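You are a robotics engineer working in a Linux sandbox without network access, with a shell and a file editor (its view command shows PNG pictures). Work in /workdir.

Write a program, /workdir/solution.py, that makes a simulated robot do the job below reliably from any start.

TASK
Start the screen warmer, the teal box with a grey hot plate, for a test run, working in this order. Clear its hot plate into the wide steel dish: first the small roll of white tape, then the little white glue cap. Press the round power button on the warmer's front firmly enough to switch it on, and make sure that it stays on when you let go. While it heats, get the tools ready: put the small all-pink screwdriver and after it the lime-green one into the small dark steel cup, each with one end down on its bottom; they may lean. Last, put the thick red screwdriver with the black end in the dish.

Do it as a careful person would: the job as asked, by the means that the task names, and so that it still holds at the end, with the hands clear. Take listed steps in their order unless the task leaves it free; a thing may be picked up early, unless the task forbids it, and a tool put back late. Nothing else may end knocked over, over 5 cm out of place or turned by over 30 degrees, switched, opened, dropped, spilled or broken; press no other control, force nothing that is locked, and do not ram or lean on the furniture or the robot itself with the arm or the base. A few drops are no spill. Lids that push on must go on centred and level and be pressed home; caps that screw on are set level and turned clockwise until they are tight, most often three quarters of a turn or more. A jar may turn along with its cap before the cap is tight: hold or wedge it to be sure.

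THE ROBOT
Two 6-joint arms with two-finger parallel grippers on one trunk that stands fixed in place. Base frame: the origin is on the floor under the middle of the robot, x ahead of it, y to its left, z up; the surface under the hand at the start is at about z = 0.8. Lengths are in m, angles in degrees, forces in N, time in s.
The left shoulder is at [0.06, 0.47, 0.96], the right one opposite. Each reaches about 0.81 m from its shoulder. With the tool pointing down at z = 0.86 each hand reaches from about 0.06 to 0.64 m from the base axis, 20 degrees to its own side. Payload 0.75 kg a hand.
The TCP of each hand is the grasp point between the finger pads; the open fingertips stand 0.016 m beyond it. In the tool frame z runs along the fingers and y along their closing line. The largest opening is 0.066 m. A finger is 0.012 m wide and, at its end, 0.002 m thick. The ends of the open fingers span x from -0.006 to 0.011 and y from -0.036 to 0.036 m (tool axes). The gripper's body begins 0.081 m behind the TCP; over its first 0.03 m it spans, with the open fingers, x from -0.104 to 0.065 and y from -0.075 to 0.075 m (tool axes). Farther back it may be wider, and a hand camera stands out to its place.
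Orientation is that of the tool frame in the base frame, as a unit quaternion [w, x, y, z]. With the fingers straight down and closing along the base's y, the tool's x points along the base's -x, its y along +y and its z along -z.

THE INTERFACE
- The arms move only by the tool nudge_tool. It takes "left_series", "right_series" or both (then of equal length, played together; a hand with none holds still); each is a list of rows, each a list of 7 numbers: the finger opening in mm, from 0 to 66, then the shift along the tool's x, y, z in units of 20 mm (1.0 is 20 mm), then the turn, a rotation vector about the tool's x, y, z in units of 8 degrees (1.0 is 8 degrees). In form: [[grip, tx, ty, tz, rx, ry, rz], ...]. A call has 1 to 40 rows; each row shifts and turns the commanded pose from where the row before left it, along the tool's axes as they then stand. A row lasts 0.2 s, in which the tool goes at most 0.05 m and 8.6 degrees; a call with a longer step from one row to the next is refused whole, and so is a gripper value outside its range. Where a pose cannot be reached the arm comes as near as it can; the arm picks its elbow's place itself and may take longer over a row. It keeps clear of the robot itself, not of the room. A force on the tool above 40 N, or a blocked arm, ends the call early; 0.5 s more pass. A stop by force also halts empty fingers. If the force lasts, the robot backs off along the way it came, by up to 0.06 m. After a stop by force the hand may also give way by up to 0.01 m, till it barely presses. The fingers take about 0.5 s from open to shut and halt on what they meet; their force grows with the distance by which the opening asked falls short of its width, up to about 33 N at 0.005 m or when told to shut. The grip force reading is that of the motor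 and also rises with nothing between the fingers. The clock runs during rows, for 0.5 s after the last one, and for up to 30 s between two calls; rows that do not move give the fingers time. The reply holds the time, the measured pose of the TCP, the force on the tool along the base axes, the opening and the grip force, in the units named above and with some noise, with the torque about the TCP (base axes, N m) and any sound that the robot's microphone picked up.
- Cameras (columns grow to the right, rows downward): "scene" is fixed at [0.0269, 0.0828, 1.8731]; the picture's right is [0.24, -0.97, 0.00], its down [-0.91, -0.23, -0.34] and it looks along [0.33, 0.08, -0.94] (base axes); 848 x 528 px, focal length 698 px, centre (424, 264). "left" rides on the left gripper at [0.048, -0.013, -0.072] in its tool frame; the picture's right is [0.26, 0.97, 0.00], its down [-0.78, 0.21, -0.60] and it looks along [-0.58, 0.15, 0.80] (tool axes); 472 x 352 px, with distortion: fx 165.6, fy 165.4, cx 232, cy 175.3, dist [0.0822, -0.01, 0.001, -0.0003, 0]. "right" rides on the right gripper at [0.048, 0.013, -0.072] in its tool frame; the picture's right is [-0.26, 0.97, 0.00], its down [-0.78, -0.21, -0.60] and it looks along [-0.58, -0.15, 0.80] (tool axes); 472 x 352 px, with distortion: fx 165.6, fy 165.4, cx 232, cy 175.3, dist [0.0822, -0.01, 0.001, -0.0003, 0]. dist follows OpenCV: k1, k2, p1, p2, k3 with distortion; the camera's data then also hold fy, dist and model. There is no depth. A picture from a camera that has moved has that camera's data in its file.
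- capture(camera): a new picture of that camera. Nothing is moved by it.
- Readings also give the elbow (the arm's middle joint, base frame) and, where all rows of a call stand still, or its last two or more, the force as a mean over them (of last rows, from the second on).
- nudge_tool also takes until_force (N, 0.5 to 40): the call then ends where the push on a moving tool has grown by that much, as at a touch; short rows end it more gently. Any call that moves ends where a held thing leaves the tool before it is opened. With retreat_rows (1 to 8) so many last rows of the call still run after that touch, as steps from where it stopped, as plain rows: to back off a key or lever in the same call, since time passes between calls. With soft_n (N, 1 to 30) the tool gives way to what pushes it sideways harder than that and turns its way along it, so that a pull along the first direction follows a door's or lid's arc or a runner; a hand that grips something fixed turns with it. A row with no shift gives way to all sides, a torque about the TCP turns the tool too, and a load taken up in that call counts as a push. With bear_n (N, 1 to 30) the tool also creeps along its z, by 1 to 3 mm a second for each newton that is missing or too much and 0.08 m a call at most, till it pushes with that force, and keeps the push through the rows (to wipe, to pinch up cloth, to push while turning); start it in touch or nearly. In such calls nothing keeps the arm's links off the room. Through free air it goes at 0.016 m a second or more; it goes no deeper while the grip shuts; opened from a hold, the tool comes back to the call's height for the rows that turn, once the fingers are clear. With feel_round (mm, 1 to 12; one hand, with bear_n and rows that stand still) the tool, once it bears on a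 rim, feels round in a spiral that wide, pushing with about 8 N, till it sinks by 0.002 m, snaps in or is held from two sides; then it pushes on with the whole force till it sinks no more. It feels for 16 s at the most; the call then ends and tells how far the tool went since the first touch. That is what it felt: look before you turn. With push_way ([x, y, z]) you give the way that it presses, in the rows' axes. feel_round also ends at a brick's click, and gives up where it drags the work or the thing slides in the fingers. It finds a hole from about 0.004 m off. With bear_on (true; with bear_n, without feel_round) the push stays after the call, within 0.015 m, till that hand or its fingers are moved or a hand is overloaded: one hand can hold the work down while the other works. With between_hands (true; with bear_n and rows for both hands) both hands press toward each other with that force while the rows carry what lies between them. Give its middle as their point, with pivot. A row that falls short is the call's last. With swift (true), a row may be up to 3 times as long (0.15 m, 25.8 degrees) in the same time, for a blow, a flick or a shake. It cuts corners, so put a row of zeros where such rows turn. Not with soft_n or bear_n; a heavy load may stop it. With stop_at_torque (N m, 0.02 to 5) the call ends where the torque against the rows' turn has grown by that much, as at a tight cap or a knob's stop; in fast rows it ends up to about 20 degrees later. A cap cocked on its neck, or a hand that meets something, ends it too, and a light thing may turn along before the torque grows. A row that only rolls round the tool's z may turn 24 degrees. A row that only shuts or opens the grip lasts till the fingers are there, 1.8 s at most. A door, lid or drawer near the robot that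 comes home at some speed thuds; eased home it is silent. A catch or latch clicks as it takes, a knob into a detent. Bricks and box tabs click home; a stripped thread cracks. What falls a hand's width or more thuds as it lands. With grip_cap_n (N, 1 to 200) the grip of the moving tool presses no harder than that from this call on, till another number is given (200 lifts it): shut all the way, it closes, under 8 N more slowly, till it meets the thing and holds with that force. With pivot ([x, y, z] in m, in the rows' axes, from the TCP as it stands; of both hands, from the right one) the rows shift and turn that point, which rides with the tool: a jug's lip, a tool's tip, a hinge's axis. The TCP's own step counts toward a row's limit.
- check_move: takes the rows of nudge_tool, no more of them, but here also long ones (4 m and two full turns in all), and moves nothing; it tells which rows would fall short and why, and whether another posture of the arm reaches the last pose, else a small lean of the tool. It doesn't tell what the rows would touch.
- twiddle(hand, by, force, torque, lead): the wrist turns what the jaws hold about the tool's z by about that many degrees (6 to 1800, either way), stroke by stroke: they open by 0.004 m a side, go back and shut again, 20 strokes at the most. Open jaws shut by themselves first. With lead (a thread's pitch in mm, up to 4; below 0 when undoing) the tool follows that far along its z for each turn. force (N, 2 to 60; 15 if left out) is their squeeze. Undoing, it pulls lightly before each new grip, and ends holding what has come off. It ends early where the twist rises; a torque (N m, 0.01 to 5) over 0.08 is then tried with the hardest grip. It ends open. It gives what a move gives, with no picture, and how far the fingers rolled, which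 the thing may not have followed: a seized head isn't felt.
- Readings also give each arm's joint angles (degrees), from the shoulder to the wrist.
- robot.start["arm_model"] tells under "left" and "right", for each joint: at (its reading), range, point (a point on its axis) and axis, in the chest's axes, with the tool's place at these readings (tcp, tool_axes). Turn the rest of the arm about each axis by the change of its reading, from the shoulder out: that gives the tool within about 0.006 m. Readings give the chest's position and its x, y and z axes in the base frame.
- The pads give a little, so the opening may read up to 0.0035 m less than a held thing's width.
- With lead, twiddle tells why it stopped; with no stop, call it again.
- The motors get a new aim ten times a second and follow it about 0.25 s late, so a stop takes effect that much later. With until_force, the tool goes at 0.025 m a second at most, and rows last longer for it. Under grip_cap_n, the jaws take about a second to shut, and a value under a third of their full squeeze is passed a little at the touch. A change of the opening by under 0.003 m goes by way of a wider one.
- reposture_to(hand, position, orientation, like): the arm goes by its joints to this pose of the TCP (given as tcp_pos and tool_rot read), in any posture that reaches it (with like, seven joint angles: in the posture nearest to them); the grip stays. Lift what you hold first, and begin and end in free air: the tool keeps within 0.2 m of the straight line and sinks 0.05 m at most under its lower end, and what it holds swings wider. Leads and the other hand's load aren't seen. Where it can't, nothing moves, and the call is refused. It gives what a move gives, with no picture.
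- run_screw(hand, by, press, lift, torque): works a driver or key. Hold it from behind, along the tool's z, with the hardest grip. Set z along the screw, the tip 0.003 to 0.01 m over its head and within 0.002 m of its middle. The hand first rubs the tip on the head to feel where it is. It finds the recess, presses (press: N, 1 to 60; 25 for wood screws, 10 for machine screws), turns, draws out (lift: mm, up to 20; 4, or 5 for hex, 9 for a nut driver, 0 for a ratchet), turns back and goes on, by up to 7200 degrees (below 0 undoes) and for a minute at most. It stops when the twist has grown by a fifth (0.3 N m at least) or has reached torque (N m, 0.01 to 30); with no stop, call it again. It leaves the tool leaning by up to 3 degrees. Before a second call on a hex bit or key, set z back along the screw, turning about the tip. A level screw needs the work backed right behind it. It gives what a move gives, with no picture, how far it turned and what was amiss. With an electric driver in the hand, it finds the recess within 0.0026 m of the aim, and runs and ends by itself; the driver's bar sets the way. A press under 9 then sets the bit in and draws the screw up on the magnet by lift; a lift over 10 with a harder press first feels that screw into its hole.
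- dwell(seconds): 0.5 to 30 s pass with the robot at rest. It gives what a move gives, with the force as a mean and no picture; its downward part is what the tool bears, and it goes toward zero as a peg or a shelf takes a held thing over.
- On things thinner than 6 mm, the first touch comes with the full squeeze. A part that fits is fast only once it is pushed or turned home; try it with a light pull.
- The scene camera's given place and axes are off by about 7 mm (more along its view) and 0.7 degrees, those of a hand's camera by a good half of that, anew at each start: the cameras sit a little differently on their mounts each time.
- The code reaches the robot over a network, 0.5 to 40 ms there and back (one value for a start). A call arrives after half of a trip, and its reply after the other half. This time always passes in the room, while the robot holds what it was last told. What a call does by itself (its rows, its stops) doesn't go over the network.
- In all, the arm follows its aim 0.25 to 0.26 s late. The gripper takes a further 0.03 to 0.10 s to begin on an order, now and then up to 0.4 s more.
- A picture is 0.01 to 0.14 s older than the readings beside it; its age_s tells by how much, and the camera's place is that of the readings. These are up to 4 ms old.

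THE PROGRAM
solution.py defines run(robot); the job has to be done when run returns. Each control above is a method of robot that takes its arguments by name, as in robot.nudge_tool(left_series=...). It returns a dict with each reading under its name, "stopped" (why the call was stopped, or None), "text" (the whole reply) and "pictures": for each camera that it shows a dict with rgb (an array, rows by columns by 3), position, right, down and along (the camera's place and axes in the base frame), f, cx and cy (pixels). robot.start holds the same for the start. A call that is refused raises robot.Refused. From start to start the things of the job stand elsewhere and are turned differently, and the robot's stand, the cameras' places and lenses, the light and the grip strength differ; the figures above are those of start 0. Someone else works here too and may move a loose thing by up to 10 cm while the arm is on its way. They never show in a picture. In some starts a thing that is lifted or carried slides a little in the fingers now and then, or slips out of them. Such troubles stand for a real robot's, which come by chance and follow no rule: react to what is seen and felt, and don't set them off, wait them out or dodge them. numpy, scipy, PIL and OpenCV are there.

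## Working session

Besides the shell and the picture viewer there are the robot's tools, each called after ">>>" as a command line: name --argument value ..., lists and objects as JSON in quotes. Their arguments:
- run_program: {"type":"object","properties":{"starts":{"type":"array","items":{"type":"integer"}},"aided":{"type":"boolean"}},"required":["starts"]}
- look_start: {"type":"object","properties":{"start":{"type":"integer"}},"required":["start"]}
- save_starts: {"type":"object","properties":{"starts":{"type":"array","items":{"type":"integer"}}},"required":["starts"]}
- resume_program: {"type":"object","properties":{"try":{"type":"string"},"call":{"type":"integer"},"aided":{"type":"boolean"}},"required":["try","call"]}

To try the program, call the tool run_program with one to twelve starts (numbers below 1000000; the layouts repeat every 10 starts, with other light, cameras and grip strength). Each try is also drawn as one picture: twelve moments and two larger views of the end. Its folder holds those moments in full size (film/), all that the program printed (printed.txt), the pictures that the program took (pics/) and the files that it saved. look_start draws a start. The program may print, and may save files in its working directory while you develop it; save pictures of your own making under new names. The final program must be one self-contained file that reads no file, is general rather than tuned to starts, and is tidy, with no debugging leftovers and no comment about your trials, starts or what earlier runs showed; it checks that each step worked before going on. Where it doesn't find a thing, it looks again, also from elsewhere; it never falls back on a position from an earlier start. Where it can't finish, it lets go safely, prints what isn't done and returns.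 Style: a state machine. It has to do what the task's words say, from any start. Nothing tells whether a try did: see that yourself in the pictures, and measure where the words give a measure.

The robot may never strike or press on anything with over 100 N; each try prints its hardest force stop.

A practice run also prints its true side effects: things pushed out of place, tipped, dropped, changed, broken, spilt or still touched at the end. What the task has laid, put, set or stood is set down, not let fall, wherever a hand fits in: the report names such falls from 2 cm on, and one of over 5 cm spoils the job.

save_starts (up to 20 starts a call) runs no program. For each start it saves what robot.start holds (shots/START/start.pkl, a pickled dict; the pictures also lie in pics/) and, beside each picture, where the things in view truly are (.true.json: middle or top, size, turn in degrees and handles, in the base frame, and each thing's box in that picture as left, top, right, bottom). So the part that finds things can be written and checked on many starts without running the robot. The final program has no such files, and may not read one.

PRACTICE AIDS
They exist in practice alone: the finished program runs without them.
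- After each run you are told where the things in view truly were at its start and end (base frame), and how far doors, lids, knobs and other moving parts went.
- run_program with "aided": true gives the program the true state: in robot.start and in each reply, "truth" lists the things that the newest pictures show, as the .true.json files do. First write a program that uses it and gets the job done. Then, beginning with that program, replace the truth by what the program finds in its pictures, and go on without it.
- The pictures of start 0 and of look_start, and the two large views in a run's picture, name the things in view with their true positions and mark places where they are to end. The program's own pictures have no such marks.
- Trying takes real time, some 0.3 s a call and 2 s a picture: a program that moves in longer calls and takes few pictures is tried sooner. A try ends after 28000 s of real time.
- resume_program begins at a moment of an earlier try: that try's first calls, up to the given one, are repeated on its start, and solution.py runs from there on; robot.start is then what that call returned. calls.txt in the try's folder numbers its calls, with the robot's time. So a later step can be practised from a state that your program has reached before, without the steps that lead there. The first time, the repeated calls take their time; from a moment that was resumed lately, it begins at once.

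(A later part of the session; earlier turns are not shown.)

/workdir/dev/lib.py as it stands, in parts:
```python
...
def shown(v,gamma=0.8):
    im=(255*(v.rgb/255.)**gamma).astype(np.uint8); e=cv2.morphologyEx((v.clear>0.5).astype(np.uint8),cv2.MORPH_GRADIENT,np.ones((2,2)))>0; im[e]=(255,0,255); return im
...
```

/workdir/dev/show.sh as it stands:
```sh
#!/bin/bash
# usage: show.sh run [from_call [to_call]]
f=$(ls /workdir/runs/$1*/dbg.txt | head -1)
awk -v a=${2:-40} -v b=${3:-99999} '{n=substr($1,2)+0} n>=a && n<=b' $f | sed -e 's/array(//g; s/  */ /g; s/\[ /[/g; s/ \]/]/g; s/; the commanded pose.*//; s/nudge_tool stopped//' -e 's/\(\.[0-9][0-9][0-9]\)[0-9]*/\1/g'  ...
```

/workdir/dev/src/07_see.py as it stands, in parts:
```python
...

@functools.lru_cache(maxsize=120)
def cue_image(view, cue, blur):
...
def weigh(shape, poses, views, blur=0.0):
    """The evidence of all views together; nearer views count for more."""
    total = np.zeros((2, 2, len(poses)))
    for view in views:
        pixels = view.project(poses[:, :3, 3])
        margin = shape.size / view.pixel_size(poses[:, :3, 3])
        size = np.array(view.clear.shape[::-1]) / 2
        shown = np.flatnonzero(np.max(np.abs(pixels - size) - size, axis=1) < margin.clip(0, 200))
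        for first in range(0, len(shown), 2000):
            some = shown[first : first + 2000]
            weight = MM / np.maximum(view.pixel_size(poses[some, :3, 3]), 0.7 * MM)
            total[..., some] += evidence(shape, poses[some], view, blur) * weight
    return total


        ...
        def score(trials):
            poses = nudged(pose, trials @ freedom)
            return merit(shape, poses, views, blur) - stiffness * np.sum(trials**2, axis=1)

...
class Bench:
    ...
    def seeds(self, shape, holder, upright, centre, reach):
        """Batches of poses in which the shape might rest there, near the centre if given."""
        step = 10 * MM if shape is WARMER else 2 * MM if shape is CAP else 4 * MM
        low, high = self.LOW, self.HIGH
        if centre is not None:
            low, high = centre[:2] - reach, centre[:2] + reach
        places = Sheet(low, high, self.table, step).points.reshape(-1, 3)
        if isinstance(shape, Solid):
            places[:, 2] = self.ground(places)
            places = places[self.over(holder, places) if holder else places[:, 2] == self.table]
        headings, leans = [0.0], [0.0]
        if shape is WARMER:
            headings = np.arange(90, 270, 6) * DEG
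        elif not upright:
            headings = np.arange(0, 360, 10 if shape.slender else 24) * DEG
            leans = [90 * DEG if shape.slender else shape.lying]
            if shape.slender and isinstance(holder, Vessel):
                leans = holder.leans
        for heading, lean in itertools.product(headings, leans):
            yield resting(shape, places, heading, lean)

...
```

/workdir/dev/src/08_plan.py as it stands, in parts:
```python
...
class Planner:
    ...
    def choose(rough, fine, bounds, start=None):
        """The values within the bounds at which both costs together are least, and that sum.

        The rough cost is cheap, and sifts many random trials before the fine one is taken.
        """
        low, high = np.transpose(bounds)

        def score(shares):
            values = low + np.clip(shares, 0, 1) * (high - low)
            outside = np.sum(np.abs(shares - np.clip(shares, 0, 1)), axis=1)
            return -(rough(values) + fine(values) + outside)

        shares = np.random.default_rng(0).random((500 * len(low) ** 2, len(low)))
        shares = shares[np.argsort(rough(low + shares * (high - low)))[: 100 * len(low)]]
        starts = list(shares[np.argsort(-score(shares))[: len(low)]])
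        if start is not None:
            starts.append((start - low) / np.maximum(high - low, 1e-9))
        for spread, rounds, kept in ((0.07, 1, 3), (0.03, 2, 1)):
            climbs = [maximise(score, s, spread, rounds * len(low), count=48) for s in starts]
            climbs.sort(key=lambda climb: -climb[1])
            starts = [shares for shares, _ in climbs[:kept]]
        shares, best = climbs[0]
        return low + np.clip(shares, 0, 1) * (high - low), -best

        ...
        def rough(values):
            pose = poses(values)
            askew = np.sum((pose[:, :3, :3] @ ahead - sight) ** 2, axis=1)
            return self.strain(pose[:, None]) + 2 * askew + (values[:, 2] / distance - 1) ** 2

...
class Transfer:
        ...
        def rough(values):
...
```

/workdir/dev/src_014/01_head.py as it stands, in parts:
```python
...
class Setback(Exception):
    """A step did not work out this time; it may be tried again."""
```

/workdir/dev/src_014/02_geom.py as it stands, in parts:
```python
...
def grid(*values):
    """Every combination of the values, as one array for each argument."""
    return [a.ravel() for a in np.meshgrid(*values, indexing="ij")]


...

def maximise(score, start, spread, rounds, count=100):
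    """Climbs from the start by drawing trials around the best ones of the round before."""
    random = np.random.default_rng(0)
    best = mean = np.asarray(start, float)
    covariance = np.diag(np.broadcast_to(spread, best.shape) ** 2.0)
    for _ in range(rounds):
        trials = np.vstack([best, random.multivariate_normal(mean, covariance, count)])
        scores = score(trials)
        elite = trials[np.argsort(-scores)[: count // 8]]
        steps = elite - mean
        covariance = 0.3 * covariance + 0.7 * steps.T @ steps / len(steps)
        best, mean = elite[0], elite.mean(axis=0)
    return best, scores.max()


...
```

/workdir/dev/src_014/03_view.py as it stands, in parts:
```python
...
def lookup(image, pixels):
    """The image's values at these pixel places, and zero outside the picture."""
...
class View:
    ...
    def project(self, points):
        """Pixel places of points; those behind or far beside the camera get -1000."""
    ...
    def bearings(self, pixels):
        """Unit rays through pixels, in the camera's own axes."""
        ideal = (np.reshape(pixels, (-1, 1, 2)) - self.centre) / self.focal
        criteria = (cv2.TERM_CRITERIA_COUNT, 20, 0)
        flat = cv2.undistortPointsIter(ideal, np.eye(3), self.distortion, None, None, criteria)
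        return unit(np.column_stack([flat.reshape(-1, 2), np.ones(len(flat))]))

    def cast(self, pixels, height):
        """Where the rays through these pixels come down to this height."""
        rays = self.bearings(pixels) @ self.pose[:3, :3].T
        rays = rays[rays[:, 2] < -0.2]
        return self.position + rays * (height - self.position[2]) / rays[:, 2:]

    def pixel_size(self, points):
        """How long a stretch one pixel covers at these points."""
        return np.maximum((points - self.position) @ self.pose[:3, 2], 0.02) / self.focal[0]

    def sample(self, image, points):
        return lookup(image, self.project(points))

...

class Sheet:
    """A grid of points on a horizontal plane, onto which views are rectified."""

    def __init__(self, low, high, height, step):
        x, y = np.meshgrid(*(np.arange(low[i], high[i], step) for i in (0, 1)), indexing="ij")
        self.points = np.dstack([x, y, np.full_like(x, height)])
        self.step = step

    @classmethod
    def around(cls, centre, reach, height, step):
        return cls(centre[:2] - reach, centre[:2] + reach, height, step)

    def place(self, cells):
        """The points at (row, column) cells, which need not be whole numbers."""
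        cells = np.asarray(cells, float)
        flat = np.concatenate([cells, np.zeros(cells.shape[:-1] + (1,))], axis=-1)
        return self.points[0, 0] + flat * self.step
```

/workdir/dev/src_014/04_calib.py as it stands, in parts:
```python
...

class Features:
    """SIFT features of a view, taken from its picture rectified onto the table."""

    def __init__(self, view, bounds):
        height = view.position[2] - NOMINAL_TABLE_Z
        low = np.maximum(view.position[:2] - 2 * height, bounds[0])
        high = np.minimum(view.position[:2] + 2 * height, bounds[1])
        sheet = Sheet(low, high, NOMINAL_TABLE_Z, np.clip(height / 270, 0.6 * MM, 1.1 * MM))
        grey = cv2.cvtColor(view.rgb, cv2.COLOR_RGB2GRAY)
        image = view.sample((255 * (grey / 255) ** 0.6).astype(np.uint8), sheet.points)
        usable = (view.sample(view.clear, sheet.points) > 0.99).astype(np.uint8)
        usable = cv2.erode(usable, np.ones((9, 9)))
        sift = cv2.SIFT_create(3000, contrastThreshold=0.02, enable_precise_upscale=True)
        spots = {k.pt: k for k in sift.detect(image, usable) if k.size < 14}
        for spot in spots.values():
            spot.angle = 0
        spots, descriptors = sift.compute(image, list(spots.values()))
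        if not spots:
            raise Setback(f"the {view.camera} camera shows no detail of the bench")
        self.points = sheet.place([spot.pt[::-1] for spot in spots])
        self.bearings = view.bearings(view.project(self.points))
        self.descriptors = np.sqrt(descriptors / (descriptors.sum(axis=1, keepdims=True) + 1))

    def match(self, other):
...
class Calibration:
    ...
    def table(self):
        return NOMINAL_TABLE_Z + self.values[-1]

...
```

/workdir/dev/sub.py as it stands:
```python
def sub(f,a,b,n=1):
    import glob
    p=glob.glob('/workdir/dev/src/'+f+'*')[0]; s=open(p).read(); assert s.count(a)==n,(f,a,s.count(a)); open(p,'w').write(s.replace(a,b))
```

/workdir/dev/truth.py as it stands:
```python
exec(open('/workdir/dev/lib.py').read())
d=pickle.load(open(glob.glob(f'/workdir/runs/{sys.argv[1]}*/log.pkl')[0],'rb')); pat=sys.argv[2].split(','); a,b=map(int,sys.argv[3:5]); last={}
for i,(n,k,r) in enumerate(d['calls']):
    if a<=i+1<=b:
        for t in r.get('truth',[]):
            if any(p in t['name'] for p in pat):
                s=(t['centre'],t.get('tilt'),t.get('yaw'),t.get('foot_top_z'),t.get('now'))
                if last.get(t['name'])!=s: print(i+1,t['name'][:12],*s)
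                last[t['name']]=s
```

>>> run_program --starts '[200,201,202,203,204,205,206,207,208,209]'

```text
start 200: the program did not end by itself; ended at 133 s after 50 calls; force stops 0; side effects: none; picture: runs/017_start200/film.png
truly, at the start (base frame, m): tape roll middle [0.425, 0.58, 0.891], turned -90.0 degrees; steel parts dish middle [0.595, -0.019, 0.821], turned -90.0 degrees; glue cap middle [0.355, 0.58, 0.895], turned -90.0 degrees; screen warmer key middle [0.313, 0.57, 0.837], slid to -0.0 (shut 0.0, open 0.002); pink screwdriver middle [0.498, -0.232, 0.806], turned 83.0 degrees; steel rinse cup middle [0.31, 0.096, 0.826], turned -158.0 degrees; green screwdriver middle [0.383, 0.239, 0.807], turned -144.0 degrees; red screwdriver middle [0.499, 0.164, 0.808], turned -104.0 degrees; bottle cap middle [0.36, -0.494, 0.98], turned -152.0 degrees; alcohol bottle middle [0.36, -0.494, 0.893], turned -152.0 degrees; microfibre cloth middle [0.438, -0.424, 0.805], its own corners [[0.376, -0.418, 0.803], [0.391, -0.463, 0.804], [0.496, -0.44, 0.806], [0.473, -0.374, 0.803]], 44% lying open; black wrapper middle [0.437, -0.499, 0.8], its own corners [[0.399, -0.48, 0.8], [0.409, -0.534, 0.8], [0.476, -0.518, 0.8], [0.465, -0.465, 0.801]], 100% lying open; camera module middle [0.475, -0.449, 0.806], turned -115.0 degrees; broad tweezer leg middle [0.362, -0.365, 0.81], turned to -0.0 degrees (shut 0.0, open 4.0); old battery middle [0.49, -0.432, 0.802], turned -124.0 degrees; broad tweezers middle [0.36, -0.367, 0.806], turned -125.0 degrees
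truly, at the end (base frame, m): tape roll middle [0.425, 0.58, 0.891], turned -90.0 degrees; steel parts dish middle [0.595, -0.019, 0.821], turned -90.0 degrees; glue cap middle [0.355, 0.58, 0.895], turned -90.0 degrees; pink screwdriver middle [0.498, -0.232, 0.806], turned 83.0 degrees; steel rinse cup middle [0.31, 0.096, 0.826], turned -158.0 degrees; green screwdriver middle [0.383, 0.239, 0.807], turned -144.0 degrees; red screwdriver middle [0.499, 0.164, 0.808], turned -104.0 degrees; screen warmer middle [0.39, 0.65, 0.842], turned -90.0 degrees; blue phone middle [0.62, 0.67, 0.804], turned -6.0 degrees; flat battery middle [0.642, 0.51, 0.802], turned -82.0 degrees; gold screwdriver middle [0.431, 0.33, 0.806], turned 11.0 degrees; gold swivel cap middle [0.499, 0.341, 0.808], turned to 0.1 degrees (shut 0.0, open 360.0); bottle cap middle [0.36, -0.494, 0.98], turned -152.0 degrees; battery starter key middle [0.558, 0.829, 0.825], slid to -0.0 (shut 0.0, open 0.002); cover glass middle [0.735, 0.55, 0.803], slid to 0.0 (shut 0.0, open 0.006); freshly glued display middle [0.735, 0.55, 0.801], turned -88.0 degrees
truly, parts that move: screen warmer key slides from 0 (shut) to 2 (open) mm: -0 at the start, -0 to -0 on the way, -0 at the end; broad tweezer leg turns from 0 (shut) to 4 (open) degrees: -0 at the start, -0 to -0 on the way, -0 at the end; gold swivel cap turns from 0 (shut) to 360 (open) degrees: 0.1 at the start, 0.1 to 0.1 on the way, 0.1 at the end; green swivel cap turns from 0 (shut) to 360 (open) degrees: 0 at the start, 0 to 0 on the way, 0 at the end; red swivel cap turns from 0 (shut) to 360 (open) degrees: -0 at the start, -0 to -0 on the way, -0 at the end; fine tweezer leg turns from 0 (shut) to 6 (open) degrees: -0 at the start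, -0 to -0 on the way, -0 at the end; pink swivel cap turns from 0 (shut) to 360 (open) degrees: -0 at the start, -0 to -0 on the way, -0 at the end; battery starter key slides from 0 (shut) to 2 (open) mm: -0 at the start, -0 to -0 on the way, -0 at the end

start 201: the program ran to its end; ended at 804 s after 278 calls; force stops 0; side effects: none; picture: runs/017_start201/film.png
truly, at the start (base frame, m): tape roll middle [0.425, 0.58, 0.891], turned -90.0 degrees; steel parts dish middle [0.595, -0.019, 0.821], turned -90.0 degrees; glue cap middle [0.355, 0.58, 0.895], turned -90.0 degrees; screen warmer key middle [0.313, 0.57, 0.837], slid to -0.0 (shut 0.0, open 0.002); pink screwdriver middle [0.498, -0.232, 0.806], turned 83.0 degrees; steel rinse cup middle [0.426, 0.064, 0.826], turned 59.0 degrees; green screwdriver middle [0.383, 0.239, 0.807], turned -144.0 degrees; red screwdriver middle [0.499, 0.163, 0.808], turned -104.0 degrees; screen film middle [0.344, -0.078, 0.811], turned -172.0 degrees; opened phone middle [0.344, -0.075, 0.807], turned 8.0 degrees; green swivel cap middle [0.336, 0.204, 0.81], turned to 0.0 degrees (shut 0.0, open 360.0); speaker mesh middle [0.323, -0.188, 0.803], turned -142.0 degrees; silicone repair mat middle [0.378, -0.163, 0.802], turned -90.0 degrees; phone back cover middle [0.48, -0.077, 0.808], turned 94.0 degrees; red swivel cap middle [0.43, 0.18, 0.809], turned to -0.0 degrees (shut 0.0, open 360.0); gold screwdriver middle [0.431, 0.33, 0.806], turned 11.0 degrees
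truly, at the end (base frame, m): tape roll middle [0.594, 0.006, 0.821], turned 104.0 degrees; steel parts dish middle [0.6, -0.013, 0.821], turned -81.0 degrees; glue cap middle [0.576, 0.037, 0.826], turned 18.0 degrees; pink screwdriver middle [0.498, -0.232, 0.806], turned 83.0 degrees; steel rinse cup middle [0.426, 0.064, 0.826], turned 59.0 degrees; green screwdriver middle [0.383, 0.239, 0.807], turned -144.0 degrees; red screwdriver middle [0.499, 0.163, 0.808], turned -104.0 degrees; screen warmer middle [0.39, 0.65, 0.842], turned -90.0 degrees; alcohol bottle middle [0.36, -0.494, 0.893], turned -152.0 degrees; main board middle [0.35, -0.83, 0.801], turned -78.0 degrees; screen warmer cord middle [0.366, 0.912, 0.81]; red lead middle [0.476, -0.598, 0.805]; pliers middle [0.349, -0.958, 0.808], turned -10.0 degrees; black wrapper middle [0.437, -0.499, 0.8], its own corners [[0.398, -0.48, 0.8], [0.409, -0.534, 0.8], [0.476, -0.518, 0.8], [0.465, -0.465, 0.801]], 100% lying open
truly, parts that move: screen warmer key slides from 0 (shut) to 2 (open) mm: -0 at the start, -0 to -0 on the way, -0 at the end; green swivel cap turns from 0 (shut) to 360 (open) degrees: 0 at the start, 0 to 0 on the way, 0 at the end; red swivel cap turns from 0 (shut) to 360 (open) degrees: -0 at the start, -0 to -0 on the way, -0 at the end; gold swivel cap turns from 0 (shut) to 360 (open) degrees: 0.1 at the start, 0.1 to 0.1 on the way, 0.1 at the end; broad tweezer leg turns from 0 (shut) to 4 (open) degrees: -0 at the start, -0 to -0 on the way, -0 at the end; fine tweezer leg turns from 0 (shut) to 6 (open) degrees: -0 at the start, -0 to -0 on the way, -0 at the end; pink swivel cap turns from 0 (shut) to 360 (open) degrees: -0 at the start, -0 to -0 on the way, -0 at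 the end; battery starter key slides from 0 (shut) to 2 (open) mm: -0 at the start, -0 to -0 on the way, -0 at the end
Setback while trying to put the glue cap in the dish: the glue cap is not seen resting in the steel dish
Setback while trying to put the glue cap in the dish: no hand can take the glue cap to the steel dish
Setback while trying to put the glue cap in the dish: no hand can take the glue cap to the steel dish
Setback while trying to put the glue cap in the dish: no hand can take the glue cap to the steel dish
Setback while trying to put the glue cap in the dish: no hand can take the glue cap to the steel dish
Setback while trying to put the glue cap in the dish: no hand can take the glue cap to the steel dish
Setback while trying to put the glue cap in the dish: no hand can take the glue cap to the steel dish
Setback while trying to put the glue cap in the dish: no hand can take the glue cap to the steel dish
Setback while trying to put the glue cap in the dish: no hand can take the glue cap to the steel dish
Setback while trying to put the glue cap in the dish: no hand can take the glue cap to the steel dish
Not done: put the glue cap in the dish; switch the warmer on; put the pink screwdriver in the cup; put the lime-green screwdriver in the cup; put the red screwdriver in the dish.

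start 202: the program did not end by itself; ended at 261 s after 107 calls; force stops 0; side effects: none; picture: runs/017_start202/film.png
truly, at the start (base frame, m): tape roll middle [0.425, 0.58, 0.891], turned -90.0 degrees; steel parts dish middle [0.595, -0.019, 0.821], turned -90.0 degrees; glue cap middle [0.355, 0.58, 0.895], turned -90.0 degrees; screen warmer key middle [0.313, 0.57, 0.837], slid to -0.0 (shut 0.0, open 0.002); pink screwdriver middle [0.498, -0.232, 0.806], turned 83.0 degrees; steel rinse cup middle [0.414, 0.087, 0.826], turned -110.0 degrees; green screwdriver middle [0.383, 0.239, 0.807], turned -144.0 degrees; red screwdriver middle [0.499, 0.164, 0.808], turned -104.0 degrees; bottle cap middle [0.36, -0.494, 0.98], turned -152.0 degrees; alcohol bottle middle [0.36, -0.494, 0.893], turned -152.0 degrees; microfibre cloth middle [0.438, -0.424, 0.805], its own corners [[0.376, -0.418, 0.803], [0.391, -0.463, 0.804], [0.496, -0.44, 0.806], [0.473, -0.374, 0.803]], 44% lying open; black wrapper middle [0.437, -0.499, 0.8], its own corners [[0.399, -0.48, 0.8], [0.409, -0.534, 0.8], [0.476, -0.518, 0.8], [0.465, -0.465, 0.801]], 100% lying open; camera module middle [0.475, -0.449, 0.806], turned -115.0 degrees; broad tweezer leg middle [0.362, -0.365, 0.81], turned to -0.0 degrees (shut 0.0, open 4.0); old battery middle [0.49, -0.432, 0.802], turned -124.0 degrees; broad tweezers middle [0.36, -0.367, 0.806], turned -125.0 degrees
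truly, at the end (base frame, m): tape roll middle [0.59, 0.0, 0.821], turned -47.0 degrees; steel parts dish middle [0.595, -0.019, 0.821], turned -90.0 degrees; glue cap middle [0.355, 0.58, 0.895], turned -90.0 degrees; screen warmer key middle [0.313, 0.57, 0.837], slid to -0.0 (shut 0.0, open 0.002); pink screwdriver middle [0.498, -0.232, 0.806], turned 83.0 degrees; steel rinse cup middle [0.414, 0.087, 0.826], turned -110.0 degrees; green screwdriver middle [0.383, 0.239, 0.807], turned -144.0 degrees; red screwdriver middle [0.499, 0.164, 0.808], turned -104.0 degrees; screen warmer middle [0.39, 0.65, 0.842], turned -90.0 degrees; gold screwdriver middle [0.431, 0.33, 0.806], turned 11.0 degrees; gold swivel cap middle [0.499, 0.341, 0.808], turned to 0.1 degrees (shut 0.0, open 360.0); blue phone middle [0.62, 0.67, 0.804], turned -6.0 degrees; alcohol bottle middle [0.36, -0.494, 0.893], turned -152.0 degrees; flat battery middle [0.642, 0.51, 0.802], turned -82.0 degrees; battery starter key middle [0.558, 0.829, 0.825], slid to -0.0 (shut 0.0, open 0.002); screen warmer cord middle [0.366, 0.913, 0.81]
truly, parts that move: screen warmer key slides from 0 (shut) to 2 (open) mm: -0 at the start, -0 to -0 on the way, -0 at the end; broad tweezer leg turns from 0 (shut) to 4 (open) degrees: -0 at the start, -0 to -0 on the way, -0 at the end; green swivel cap turns from 0 (shut) to 360 (open) degrees: 0 at the start, 0 to 0 on the way, 0 at the end; gold swivel cap turns from 0 (shut) to 360 (open) degrees: 0.1 at the start, 0.1 to 0.1 on the way, 0.1 at the end; red swivel cap turns from 0 (shut) to 360 (open) degrees: -0 at the start, -0 to -0 on the way, -0 at the end; fine tweezer leg turns from 0 (shut) to 6 (open) degrees: -0 at the start, -0 to -0 on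 the way, -0 at the end; pink swivel cap turns from 0 (shut) to 360 (open) degrees: -0 at the start, -0 to -0 on the way, -0 at the end; battery starter key slides from 0 (shut) to 2 (open) mm: -0 at the start, -0 to -0 on the way, -0 at the end
Setback while trying to put the glue cap in the dish: the glue cap is no longer where it was

start 203: the program ran to its end; ended at 811 s after 314 calls; force stops 0; side effects: none; picture: runs/017_start203/film.png
truly, at the start (base frame, m): tape roll middle [0.425, 0.58, 0.891], turned -90.0 degrees; steel parts dish middle [0.595, -0.019, 0.821], turned -90.0 degrees; glue cap middle [0.355, 0.58, 0.895], turned -90.0 degrees; screen warmer key middle [0.313, 0.57, 0.837], slid to -0.0 (shut 0.0, open 0.002); pink screwdriver middle [0.498, -0.232, 0.806], turned 83.0 degrees; steel rinse cup middle [0.374, 0.125, 0.826], turned 124.0 degrees; green screwdriver middle [0.383, 0.239, 0.807], turned -144.0 degrees; red screwdriver middle [0.499, 0.164, 0.808], turned -104.0 degrees; bottle cap middle [0.36, -0.494, 0.98], turned -152.0 degrees; alcohol bottle middle [0.36, -0.494, 0.893], turned -152.0 degrees; microfibre cloth middle [0.438, -0.424, 0.805], its own corners [[0.376, -0.418, 0.803], [0.391, -0.463, 0.804], [0.496, -0.44, 0.806], [0.473, -0.374, 0.803]], 44% lying open; black wrapper middle [0.437, -0.499, 0.8], its own corners [[0.399, -0.48, 0.8], [0.409, -0.534, 0.8], [0.476, -0.518, 0.8], [0.465, -0.465, 0.801]], 100% lying open; camera module middle [0.475, -0.449, 0.806], turned -115.0 degrees; broad tweezer leg middle [0.362, -0.365, 0.81], turned to -0.0 degrees (shut 0.0, open 4.0); old battery middle [0.49, -0.432, 0.802], turned -124.0 degrees; broad tweezers middle [0.36,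 -0.367, 0.806], turned -125.0 degrees
truly, at the end (base frame, m): tape roll middle [0.584, -0.007, 0.821], turned -85.0 degrees; steel parts dish middle [0.597, -0.017, 0.821], turned -87.0 degrees; glue cap middle [0.614, 0.021, 0.825], turned -66.0 degrees; screen warmer key middle [0.313, 0.57, 0.837], slid to -0.0 (shut 0.0, open 0.002); pink screwdriver middle [0.389, 0.125, 0.843], turned 22.0 degrees; steel rinse cup middle [0.374, 0.125, 0.826], turned 124.0 degrees; green screwdriver middle [0.377, 0.139, 0.845], turned 26.0 degrees; red screwdriver middle [0.591, -0.047, 0.835], turned 121.0 degrees; alcohol bottle middle [0.36, -0.494, 0.893], turned -152.0 degrees; screen warmer middle [0.39, 0.65, 0.842], turned -90.0 degrees; main board middle [0.35, -0.83, 0.801], turned -78.0 degrees; screen warmer cord middle [0.366, 0.913, 0.81]; red lead middle [0.476, -0.598, 0.805]; black wrapper middle [0.437, -0.499, 0.8], its own corners [[0.399, -0.48, 0.8], [0.409, -0.534, 0.8], [0.476, -0.518, 0.8], [0.465, -0.465, 0.801]], 100% lying open; pliers middle [0.35, -0.958, 0.808], turned -10.0 degrees
truly, parts that move: screen warmer key slides from 0 (shut) to 2 (open) mm: -0 at the start, -0 to 1.5 on the way, -0 at the end; broad tweezer leg turns from 0 (shut) to 4 (open) degrees: -0 at the start, -0 to -0 on the way, -0 at the end; green swivel cap turns from 0 (shut) to 360 (open) degrees: 0 at the start, -0.5 to 1.2 on the way, 1.2 at the end; gold swivel cap turns from 0 (shut) to 360 (open) degrees: 0.1 at the start, 0.1 to 0.1 on the way, 0.1 at the end; red swivel cap turns from 0 (shut) to 360 (open) degrees: -0 at the start, -0 to 11 on the way, 11 at the end; fine tweezer leg turns from 0 (shut) to 6 (open) degrees: -0 at the start, -0 to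 -0 on the way, -0 at the end; pink swivel cap turns from 0 (shut) to 360 (open) degrees: -0 at the start, -0 to 2.7 on the way, 2.6 at the end; battery starter key slides from 0 (shut) to 2 (open) mm: -0 at the start, -0 to -0 on the way, -0 at the end
The job is done.

start 204: the simulator could not run this start; take another

start 205: the simulator could not run this start; take another

start 206: the program ran to its end; ended at 804 s after 327 calls; force stops 0; side effects: none; picture: runs/017_start206/film.png
truly, at the start (base frame, m): tape roll middle [0.425, 0.58, 0.891], turned -90.0 degrees; steel parts dish middle [0.595, -0.019, 0.821], turned -90.0 degrees; glue cap middle [0.355, 0.58, 0.895], turned -90.0 degrees; screen warmer key middle [0.313, 0.57, 0.837], slid to -0.0 (shut 0.0, open 0.002); pink screwdriver middle [0.498, -0.232, 0.806], turned 83.0 degrees; steel rinse cup middle [0.336, 0.089, 0.826], turned -140.0 degrees; green screwdriver middle [0.383, 0.239, 0.807], turned -144.0 degrees; red screwdriver middle [0.499, 0.164, 0.808], turned -104.0 degrees; bottle cap middle [0.36, -0.494, 0.98], turned -152.0 degrees; alcohol bottle middle [0.36, -0.494, 0.893], turned -152.0 degrees; microfibre cloth middle [0.438, -0.424, 0.805], its own corners [[0.376, -0.418, 0.803], [0.391, -0.463, 0.804], [0.496, -0.44, 0.806], [0.473, -0.374, 0.803]], 44% lying open; black wrapper middle [0.437, -0.499, 0.8], its own corners [[0.399, -0.48, 0.8], [0.409, -0.534, 0.8], [0.476, -0.518, 0.8], [0.465, -0.465, 0.801]], 100% lying open; camera module middle [0.475, -0.449, 0.806], turned -115.0 degrees; broad tweezer leg middle [0.362, -0.365, 0.81], turned to -0.0 degrees (shut 0.0, open 4.0); old battery middle [0.49, -0.432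, 0.802], turned -124.0 degrees; broad tweezers middle [0.36, -0.367, 0.806], turned -125.0 degrees
truly, at the end (base frame, m): tape roll middle [0.597, 0.004, 0.821], turned -3.0 degrees; steel parts dish middle [0.599, -0.015, 0.821], turned -83.0 degrees; screen warmer key middle [0.313, 0.57, 0.837], slid to -0.0 (shut 0.0, open 0.002); pink screwdriver middle [0.346, 0.095, 0.842], turned -14.0 degrees; steel rinse cup middle [0.336, 0.089, 0.826], turned -140.0 degrees; green screwdriver middle [0.348, 0.079, 0.846], turned -73.0 degrees; red screwdriver middle [0.584, -0.042, 0.838], turned 153.0 degrees; bottle cap middle [0.36, -0.494, 0.98], turned -152.0 degrees; screen warmer middle [0.39, 0.65, 0.842], turned -90.0 degrees; alcohol bottle middle [0.36, -0.494, 0.893], turned -152.0 degrees; main board middle [0.35, -0.83, 0.801], turned -78.0 degrees; screen warmer cord middle [0.366, 0.913, 0.81]; red lead middle [0.476, -0.598, 0.805]; black wrapper middle [0.437, -0.499, 0.8], its own corners [[0.399, -0.48, 0.8], [0.409, -0.534, 0.8], [0.476, -0.518, 0.8], [0.465, -0.465, 0.801]], 100% lying open; pliers middle [0.35, -0.958, 0.808], turned -10.0 degrees
truly, parts that move: screen warmer key slides from 0 (shut) to 2 (open) mm: -0 at the start, -0 to 1.5 on the way, -0 at the end; broad tweezer leg turns from 0 (shut) to 4 (open) degrees: -0 at the start, -0 to -0 on the way, -0 at the end; gold swivel cap turns from 0 (shut) to 360 (open) degrees: 0.1 at the start, 0.1 to 0.1 on the way, 0.1 at the end; green swivel cap turns from 0 (shut) to 360 (open) degrees: 0 at the start, 0 to 1.2 on the way, 1.2 at the end; red swivel cap turns from 0 (shut) to 360 (open) degrees: -0 at the start, -1.9 to -0 on the way, -1.9 at the end; fine tweezer leg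 turns from 0 (shut) to 6 (open) degrees: -0 at the start, -0 to -0 on the way, -0 at the end; pink swivel cap turns from 0 (shut) to 360 (open) degrees: -0 at the start, -3.4 to -0 on the way, -3.4 at the end; battery starter key slides from 0 (shut) to 2 (open) mm: -0 at the start, -0 to -0 on the way, -0 at the end
Setback while trying to switch the warmer on: the warmer did not stay on
The job is done.

start 207: the simulator could not run this start; take another

start 208: the simulator could not run this start; take another

start 209: the simulator could not run this start; take another
```

```bash
cd /workdir; free -m; df -h /tmp /workdir | cat; cat /sys/fs/cgroup/memory.max /sys/fs/cgroup/memory.peak /sys/fs/cgroup/memory.events 2>/dev/null; du -sh runs; ls -la runs/017_start200 runs/017_start202 runs/017_start201 | grep -v '^total'; ls -d runs/017*; tail -3 runs/017_start200/dbg.txt runs/017_start202/dbg.txt | cut -c1-200; tail -3 runs/017_start200/calls.txt | cut -c1-200; cat runs/017_start200/printed.txt; ps aux --sort=-rss | head -5 | cut -c1-200
```

```text
               total        used        free      shared  buff/cache   available
Mem:            3984         350        3438          13         424        3634
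Swap:              0           0           0
Filesystem      Size  Used Avail Use% Mounted on
/dev/vda        252G  7.2G   74G   9% /
/dev/vda        252G  7.2G   74G   9% /
4.8G	runs
runs/017_start200:
drwxr-xr-x  4 agent agent    4096 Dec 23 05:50 .
drwxr-xr-x 55 agent agent    4096 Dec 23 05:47 ..
-rw-r--r--  1 agent agent     977 Jan  1  1970 calls.txt
-rw-r--r--  1 agent agent    5379 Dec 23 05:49 dbg.txt
drwxr-xr-x  2 agent agent    4096 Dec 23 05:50 film
-rw-r--r--  1 agent agent 1638297 Jan  1  1970 film.png
drwxr-xr-x  2 agent agent    4096 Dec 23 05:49 pics
-rw-r--r--  1 agent agent       0 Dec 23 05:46 printed.txt
-rw-r--r--  1 agent agent  108327 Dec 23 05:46 solution.py

runs/017_start201:
drwxr-xr-x  4 agent agent     4096 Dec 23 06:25 .
drwxr-xr-x 55 agent agent     4096 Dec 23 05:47 ..
-rw-r--r--  1 agent agent     5908 Jan  1  1970 calls.txt
-rw-r--r--  1 agent agent    22632 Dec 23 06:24 dbg.txt
drwxr-xr-x  2 agent agent     4096 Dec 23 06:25 film
-rw-r--r--  1 agent agent  1508167 Jan  1  1970 film.png
-rw-r--r--  1 agent agent 76526108 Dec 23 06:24 log.pkl
drwxr-xr-x  2 agent agent    12288 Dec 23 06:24 pics
-rw-r--r--  1 agent agent     1202 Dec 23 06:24 printed.txt
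-rw-r--r--  1 agent agent   108327 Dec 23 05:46 solution.py

runs/017_start202:
drwxr-xr-x  4 agent agent    4096 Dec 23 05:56 .
drwxr-xr-x 55 agent agent    4096 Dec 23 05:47 ..
-rw-r--r--  1 agent agent    2180 Jan  1  1970 calls.txt
-rw-r--r--  1 agent agent    9701 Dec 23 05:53 dbg.txt
drwxr-xr-x  2 agent agent    4096 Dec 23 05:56 film
-rw-r--r--  1 agent agent 1602224 Jan  1  1970 film.png
drwxr-xr-x  2 agent agent    4096 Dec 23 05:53 pics
-rw-r--r--  1 agent agent      93 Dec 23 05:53 printed.txt
-rw-r--r--  1 agent agent  108327 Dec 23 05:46 solution.py
runs/017_start200
runs/017_start201
runs/017_start202
runs/017_start203
runs/017_start204
runs/017_start205
runs/017_start206
runs/017_start207
runs/017_start208
runs/017_start209
48 133.4 s nudge_tool
49 133.4 s capture
50 133.4 s capture
USER       PID %CPU %MEM    VSZ   RSS TTY      STAT START   TIME COMMAND
root         1  0.3  0.3  67356 14208 ?        S<Ll Dec22   1:34 /process_api --firecracker-init --addr 0.0.0.0:2024 --max-ws-buffer-size 32768 --block-local-connections --log-vsock-port 5002 --contro
agent    23421  0.0  0.1   7112  4208 ?        R    06:25   0:00 ps aux --sort=-rss
agent    23423  0.0  0.0   7696  3324 ?        S    06:25   0:00 cut -c1-200tail: option used in invalid context -- 3
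```

```bash
cd /workdir && python3 - <<'E'
exec(open('/workdir/dev/sub.py').read())
sub('04','''class Features:
    """SIFT features of a view, taken from its picture rectified onto the table."""

''','''def upright_features(image, usable, tile=360, margin=48):
    """Rows of strength, row, column and SIFT descriptor; found in tiles, to spare memory."""
    sift = cv2.SIFT_create(0, contrastThreshold=0.02, enable_precise_upscale=True)
    found = [np.zeros((0, 131), np.float32)]
    for corner in itertools.product(*(range(0, size, tile) for size in image.shape)):
        window = tuple(slice(max(first - margin, 0), first + tile + margin) for first in corner)
        inner = tuple(slice(first, first + tile) for first in corner)
        mask = np.zeros_like(usable)
        mask[inner] = usable[inner]
        spots = sift.detect(image[window], mask[window]) if mask.any() else ()
        spots = list({spot.pt: spot for spot in spots if spot.size < 14}.values())
        for spot in spots:
            spot.angle = 0
        if spots:
            spots, descriptors = sift.compute(image[window], spots)
            top, left = window[0].start, window[1].start
            places = [(spot.response, top + spot.pt[1], left + spot.pt[0]) for spot in spots]
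            found.append(np.hstack([np.float32(places), descriptors]))
    return np.vstack(found)


class Features:
    """The strongest features of a view, taken from its picture rectified onto the table."""

''')
sub('04','''        image = view.sample((255 * (grey / 255) ** 0.6).astype(np.uint8), sheet.points)
        usable = (view.sample(view.clear, sheet.points) > 0.99).astype(np.uint8)
        usable = cv2.erode(usable, np.ones((9, 9)))
        sift = cv2.SIFT_create(3000, contrastThreshold=0.02, enable_precise_upscale=True)
        spots = {k.pt: k for k in sift.detect(image, usable) if k.size < 14}
        for spot in spots.values():
            spot.angle = 0
        spots, descriptors = sift.compute(image, list(spots.values()))
        if not spots:
            raise Setback(f"the {view.camera} camera shows no detail of the bench")
        self.points = sheet.place([spot.pt[::-1] for spot in spots])
        self.bearings = view.bearings(view.project(self.points))
        self.descriptors = np.sqrt(descriptors / (descriptors.sum(axis=1, keepdims=True) + 1))
''','''        pixels = np.vstack([view.project(sheet.row(i)) for i in range(sheet.shape[0])])
        image = lookup((255 * (grey / 255) ** 0.6).astype(np.uint8), pixels).reshape(sheet.shape)
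        usable = np.uint8(lookup(view.clear, pixels) > 0.99).reshape(sheet.shape)
        found = upright_features(image, cv2.erode(usable, np.ones((9, 9))))
        if not len(found):
            raise Setback(f"the {view.camera} camera shows no detail of the bench")
        _, cells, descriptors = np.split(found[np.argsort(-found[:, 0])[:2500]], (1, 3), axis=1)
        self.points = sheet.place(cells)
        self.bearings = view.bearings(view.project(self.points))
        self.descriptors = np.sqrt(descriptors / (descriptors.sum(axis=1, keepdims=True) + 1))
''')
s=open('dev/src/03_view.py').read()
a=s.index('class Sheet:')
s=s[:a]+'''class Sheet:
    """A grid of points on a horizontal plane; its rows follow each other along x."""

    def __init__(self, low, high, height, step):
        self.origin = np.r_[low, height]
        self.shape = tuple(np.ceil((high - low) / step).astype(int))
        self.step = step

    def place(self, cells):
        """The points at (row, column) cells, which need not be whole numbers."""
        return self.origin + np.pad(cells, ((0, 0), (0, 1))) * self.step

    def points(self, rows=slice(None)):
        cells = grid(np.arange(self.shape[0])[rows], np.arange(self.shape[1]))
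        return self.place(np.column_stack(cells))


'''
a=s.index('    def cast('); b=s.index('    def pixel_size')
s=s[:a]+s[b:]
open('dev/src/03_view.py','w').write(s)
sub('04','''        pixels = np.vstack([view.project(sheet.row(i)) for i in range(sheet.shape[0])])
''','''        strips = np.array_split(np.arange(sheet.shape[0]), 32)
        pixels = np.vstack([np.float32(view.project(sheet.points(rows))) for rows in strips])
''')
sub('07','Sheet(low, high, self.table, step).points.reshape(-1, 3)','Sheet(low, high, self.table, step).points()')
sub('07','@functools.lru_cache(maxsize=120)','@functools.lru_cache(maxsize=64)')
sub('02','''def maximise(''','''def in_batches(function, items, size):
    """The function's values for all the items, worked out for so many at a time."""
    return np.concatenate([function(items[i : i + size]) for i in range(0, len(items), size)])


def maximise(''')
sub('08','''        shares = shares[np.argsort(rough(low + shares * (high - low)))[: 100 * len(low)]]
        starts = list(shares[np.argsort(-score(shares))[: len(low)]])
''','''        costs = in_batches(rough, low + shares * (high - low), 2000)
        shares = shares[np.argsort(costs)[: 100 * len(low)]]
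        starts = list(shares[np.argsort(-in_batches(score, shares, 100))[: len(low)]])
''')
sub('07','''range(0, len(shown), 2000):
            some = shown[first : first + 2000]''','''range(0, len(shown), 500):
            some = shown[first : first + 500]''')
E
grep -n "Sheet\|\.cast(" dev/src/*.py; cat dev/src/*.py | grep -v -E '^\s*(dbg\(|dbg_match\(|_STASH\.)' > /tmp/final.py; export OMP_NUM_THREADS=1; time python3 dev/ghost.py 017_start203
```

```text
dev/src/03_view.py:97:class Sheet:
dev/src/04_calib.py:32:        sheet = Sheet(low, high, NOMINAL_TABLE_Z, np.clip(height / 270, 0.6 * MM, 1.1 * MM))
dev/src/07_see.py:232:        places = Sheet(low, high, self.table, step).points()
base 34 imports 90
rows differ at 37 0.11
rows differ at 64 1.4
diverged at 67
Planner.route                                  n  32 cpu    0.1 peak   320 rise     1
Features.__init__                              n  17 cpu    5.1 peak   183 rise    69
Features.match                                 n 136 cpu    0.5 peak   171 rise    18
Calibration._step                              n  16 cpu    1.7 peak   149 rise     1
Bench.match_on screen warmer                   n   2 cpu    3.1 peak   243 rise    59
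Bench.match_on steel dish                      n   2 cpu    2.3 peak   263 rise    35
Bench.match_on steel cup                       n   2 cpu    1.8 peak   299 rise    36
Bench.match_on pink screwdriver                n   5 cpu    2.9 peak   318 rise    19
Bench.match_on lime-green screwdriver          n   5 cpu    6.6 peak   318 rise     0
Bench.match_on red screwdriver                 n   5 cpu    9.7 peak   284 rise     0
Planner.viewpoint                              n  12 cpu    2.0 peak   320 rise     0
Bench.match_on tape roll                       n   2 cpu    5.6 peak   320 rise     0
Bench.match_on glue cap                        n   3 cpu   12.3 peak   320 rise     9
Bench.match_in_place steel dish                n   1 cpu    0.1 peak   284 rise     0
Bench.match_in_place steel cup                 n   1 cpu    0.1 peak   284 rise     0
Bench.match_in_place pink screwdriver          n   1 cpu    0.1 peak   284 rise     0
Bench.match_in_place lime-green screwdriver    n   1 cpu    0.1 peak   294 rise     7
Bench.match_in_place red screwdriver           n   1 cpu    0.1 peak   311 rise     7
Bench.match_in_place tape roll                 n   1 cpu    0.1 peak   275 rise     0
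Transfer.plan                                  n   2 cpu    5.9 peak   275 rise     0
end 273 cpu 61
real	1m0.341s
user	1m0.043s
sys	0m1.404s
```

```bash
cd /workdir && bash dev/show.sh 017_start201 85 150 'step|moved|viewpoint|gone' | head -70; python3 dev/truth.py 017_start201 'cap,dish' 0 1; bash dev/show.sh 017_start206 60 130 'step|moved|viewpoint|gone|match|place' | head -50
```

```text
[87 213s] touch [1.000 -0.413 -1.615] [-3.6 2.5 4.1]
[88 214s] eased [0.365 0.867 -2.128] [4.6 -5.4 -2.4]
[91 219s] ===== CHECK tape roll
[99 238s] match steel dish on None 0.55 ([0.596, -0.019, 0.821]), [0., 0., 1.])) [39, 40, 41]
[99 238s] in place steel dish 0.55 [-0.666 -0.311 0.548]
[99 238s] match tape roll on steel dish 0.59 ([0.593, -0.001, 0.82]), [0., 0., 1.])) [39, 40]
[99 238s] CHECK tape roll True True
[99 238s] ===== NEXT tape roll
[100 238s] ===== FIND glue cap
[105 270s] match glue cap on screen warmer 0.52 ([0.356, 0.578, 0.897]), [0., 0., 1.])) [43, 44, 45]
[105 270s] in place glue cap 0.52 [0.109 -0.591 0.603]
[105 270s] ===== PICK glue cap
[105 270s] plans [2.27 2.15]
[105 270s] grasp [-2.327 37.382 -165.446] place [-13.785 45.700 -57.409 0. 0.]
[109 287s] follow glue cap 0.6 [1.365 0.546 -0.540] 46
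[111 289s] follow glue cap 0.35 [0.343 0.080 -0.100] 47
[113 293s] touch [0.606 0.173 -0.308] [17.5 4.8 -3.1]
[115 296s] gripped 0.011 0.012 14.4
[116 298s] ===== CARRY glue cap
[119 303s] follow steel dish 0.61 [0.115 0.921 -0.313] 48
[119 303s] ===== PUT glue cap
[119 303s] replan 2.06 [-13.777 46.373 -57.9 0. 0.]
[125 313s] touch [-1.349 1.183 -6.748] [-15.9 12.1 6.9]
[126 314s] eased [-1.253 1.195 -6.658] [14.3 -10.8 -0.1]
[129 320s] ===== CHECK glue cap
[137 336s] match steel dish on None 0.55 ([0.601, -0.013, 0.820]), [0., 0., 1.])) [51, 52, 53]
[137 336s] in place steel dish 0.53 [5.069 4.478 0.223]
[137 336s] match tape roll on steel dish 0.54 ([0.595, 0.005, 0.820]), [0., 0., 1.])) [51, 52]
[137 336s] in place tape roll 0.54 [-2.295 0.427 -0.482]
[137 336s] CHECK tape roll True True
[137 336s] match glue cap on steel dish 0.34 ([0.576, 0.033, 0.816]), [0.7 , -0.7 , -0.11])) [51, 52]
[137 336s] match glue cap on None 0.39 ([0.639, 0.057, 0.805]), [-0.95, 0.15, -0.29])) [51, 52]
[137 336s] match glue cap on screen warmer 0.0 None [51, 52]
[137 336s] match glue cap on steel cup 0.0 None [51, 52]
[137 336s] CHECK glue cap True False
[143 364s] match glue cap on steel dish 0.36 ([0.578, 0.032, 0.817]), [-0.69, 0.7 , -0.17])) [51, 52, 54, 55]
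[143 364s] in place glue cap 0.38 [0.112 -0.034 -1.272]
[143 364s] CHECK glue cap True False
[149 386s] match glue cap on steel dish 0.32 ([0.577, 0.036, 0.823]), [0.54, -0.82, -0.18])) [54, 55, 56, 57]
[149 386s] in place glue cap 0.35 [0.368 -0.572 -2.026]
[149 386s] CHECK glue cap True False
[149 386s] SETBACK the glue cap is not seen resting in the steel dish
[149 386s] ===== RECOVER glue cap
[63 165s] ===== PICK tape roll
[63 165s] plans [2.04 2.43]
[67 183s] follow tape roll 0.59 [-0.090 0.309 -0.397] 32
[69 185s] follow tape roll 0.66 [0.044 0.225 -0.490] 33
[71 189s] touch [0.054 -0.852 -1.090] [15. 9.9 -3.3]
[73 192s] gripped 0.031 0.033 12.6
[74 194s] ===== CARRY tape roll
[75 194s] load tape roll 0.59 0.6 [0.835 0.867] [-0.204 -0.293 0.535 0. -0.396 -0.268] 34
[78 203s] follow steel dish 0.57 [-1.193 0.679 -0.805] 35
[78 203s] ===== PUT tape roll
[78 203s] replan 1.46 [-1.655 17.659 -42.096 0. 0.]
[80 210s] load tape roll 0.58 0.23 [0.896 0.244] [-2.478 -0.879 7.037 0.271 -76.764 0.323] 37
[86 219s] touch [0.502 -0.132 -2.148] [-21.5 16.8 2.5]
[87 220s] eased [0.586 0.151 -2.744] [-3.4 2.8 -1.7]
[90 225s] ===== CHECK tape roll
[98 245s] CHECK tape roll True True
[98 245s] ===== NEXT tape roll
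[99 245s] ===== FIND glue cap
[104 259s] ===== PICK glue cap
[104 259s] plans [2.27 2.18]
[109 292s] follow glue cap 0.31 [-0.158 -0.010 0.058] 46
[111 294s] follow glue cap 0.29 [0.319 -0.160 -0.088] 47
[113 298s] touch [0.402 0.397 -0.106] [17.5 5.5 -3.5]
[115 301s] gripped 0.011 0.012 13.8
[116 303s] ===== CARRY glue cap
[119 308s] follow steel dish 0.63 [-0.06 -0.051 -0.006] 48
[119 308s] ===== PUT glue cap
[119 308s] replan 2.1 [-14.773 46.014 -56.740 0. 0.]
[127 321s] touch [-0.662 1.740 -5.554] [2.7 -1.3 7.9]
[128 322s] eased [0.594 1.187 -4.276] [19.1 -12.9 -0.7]
```

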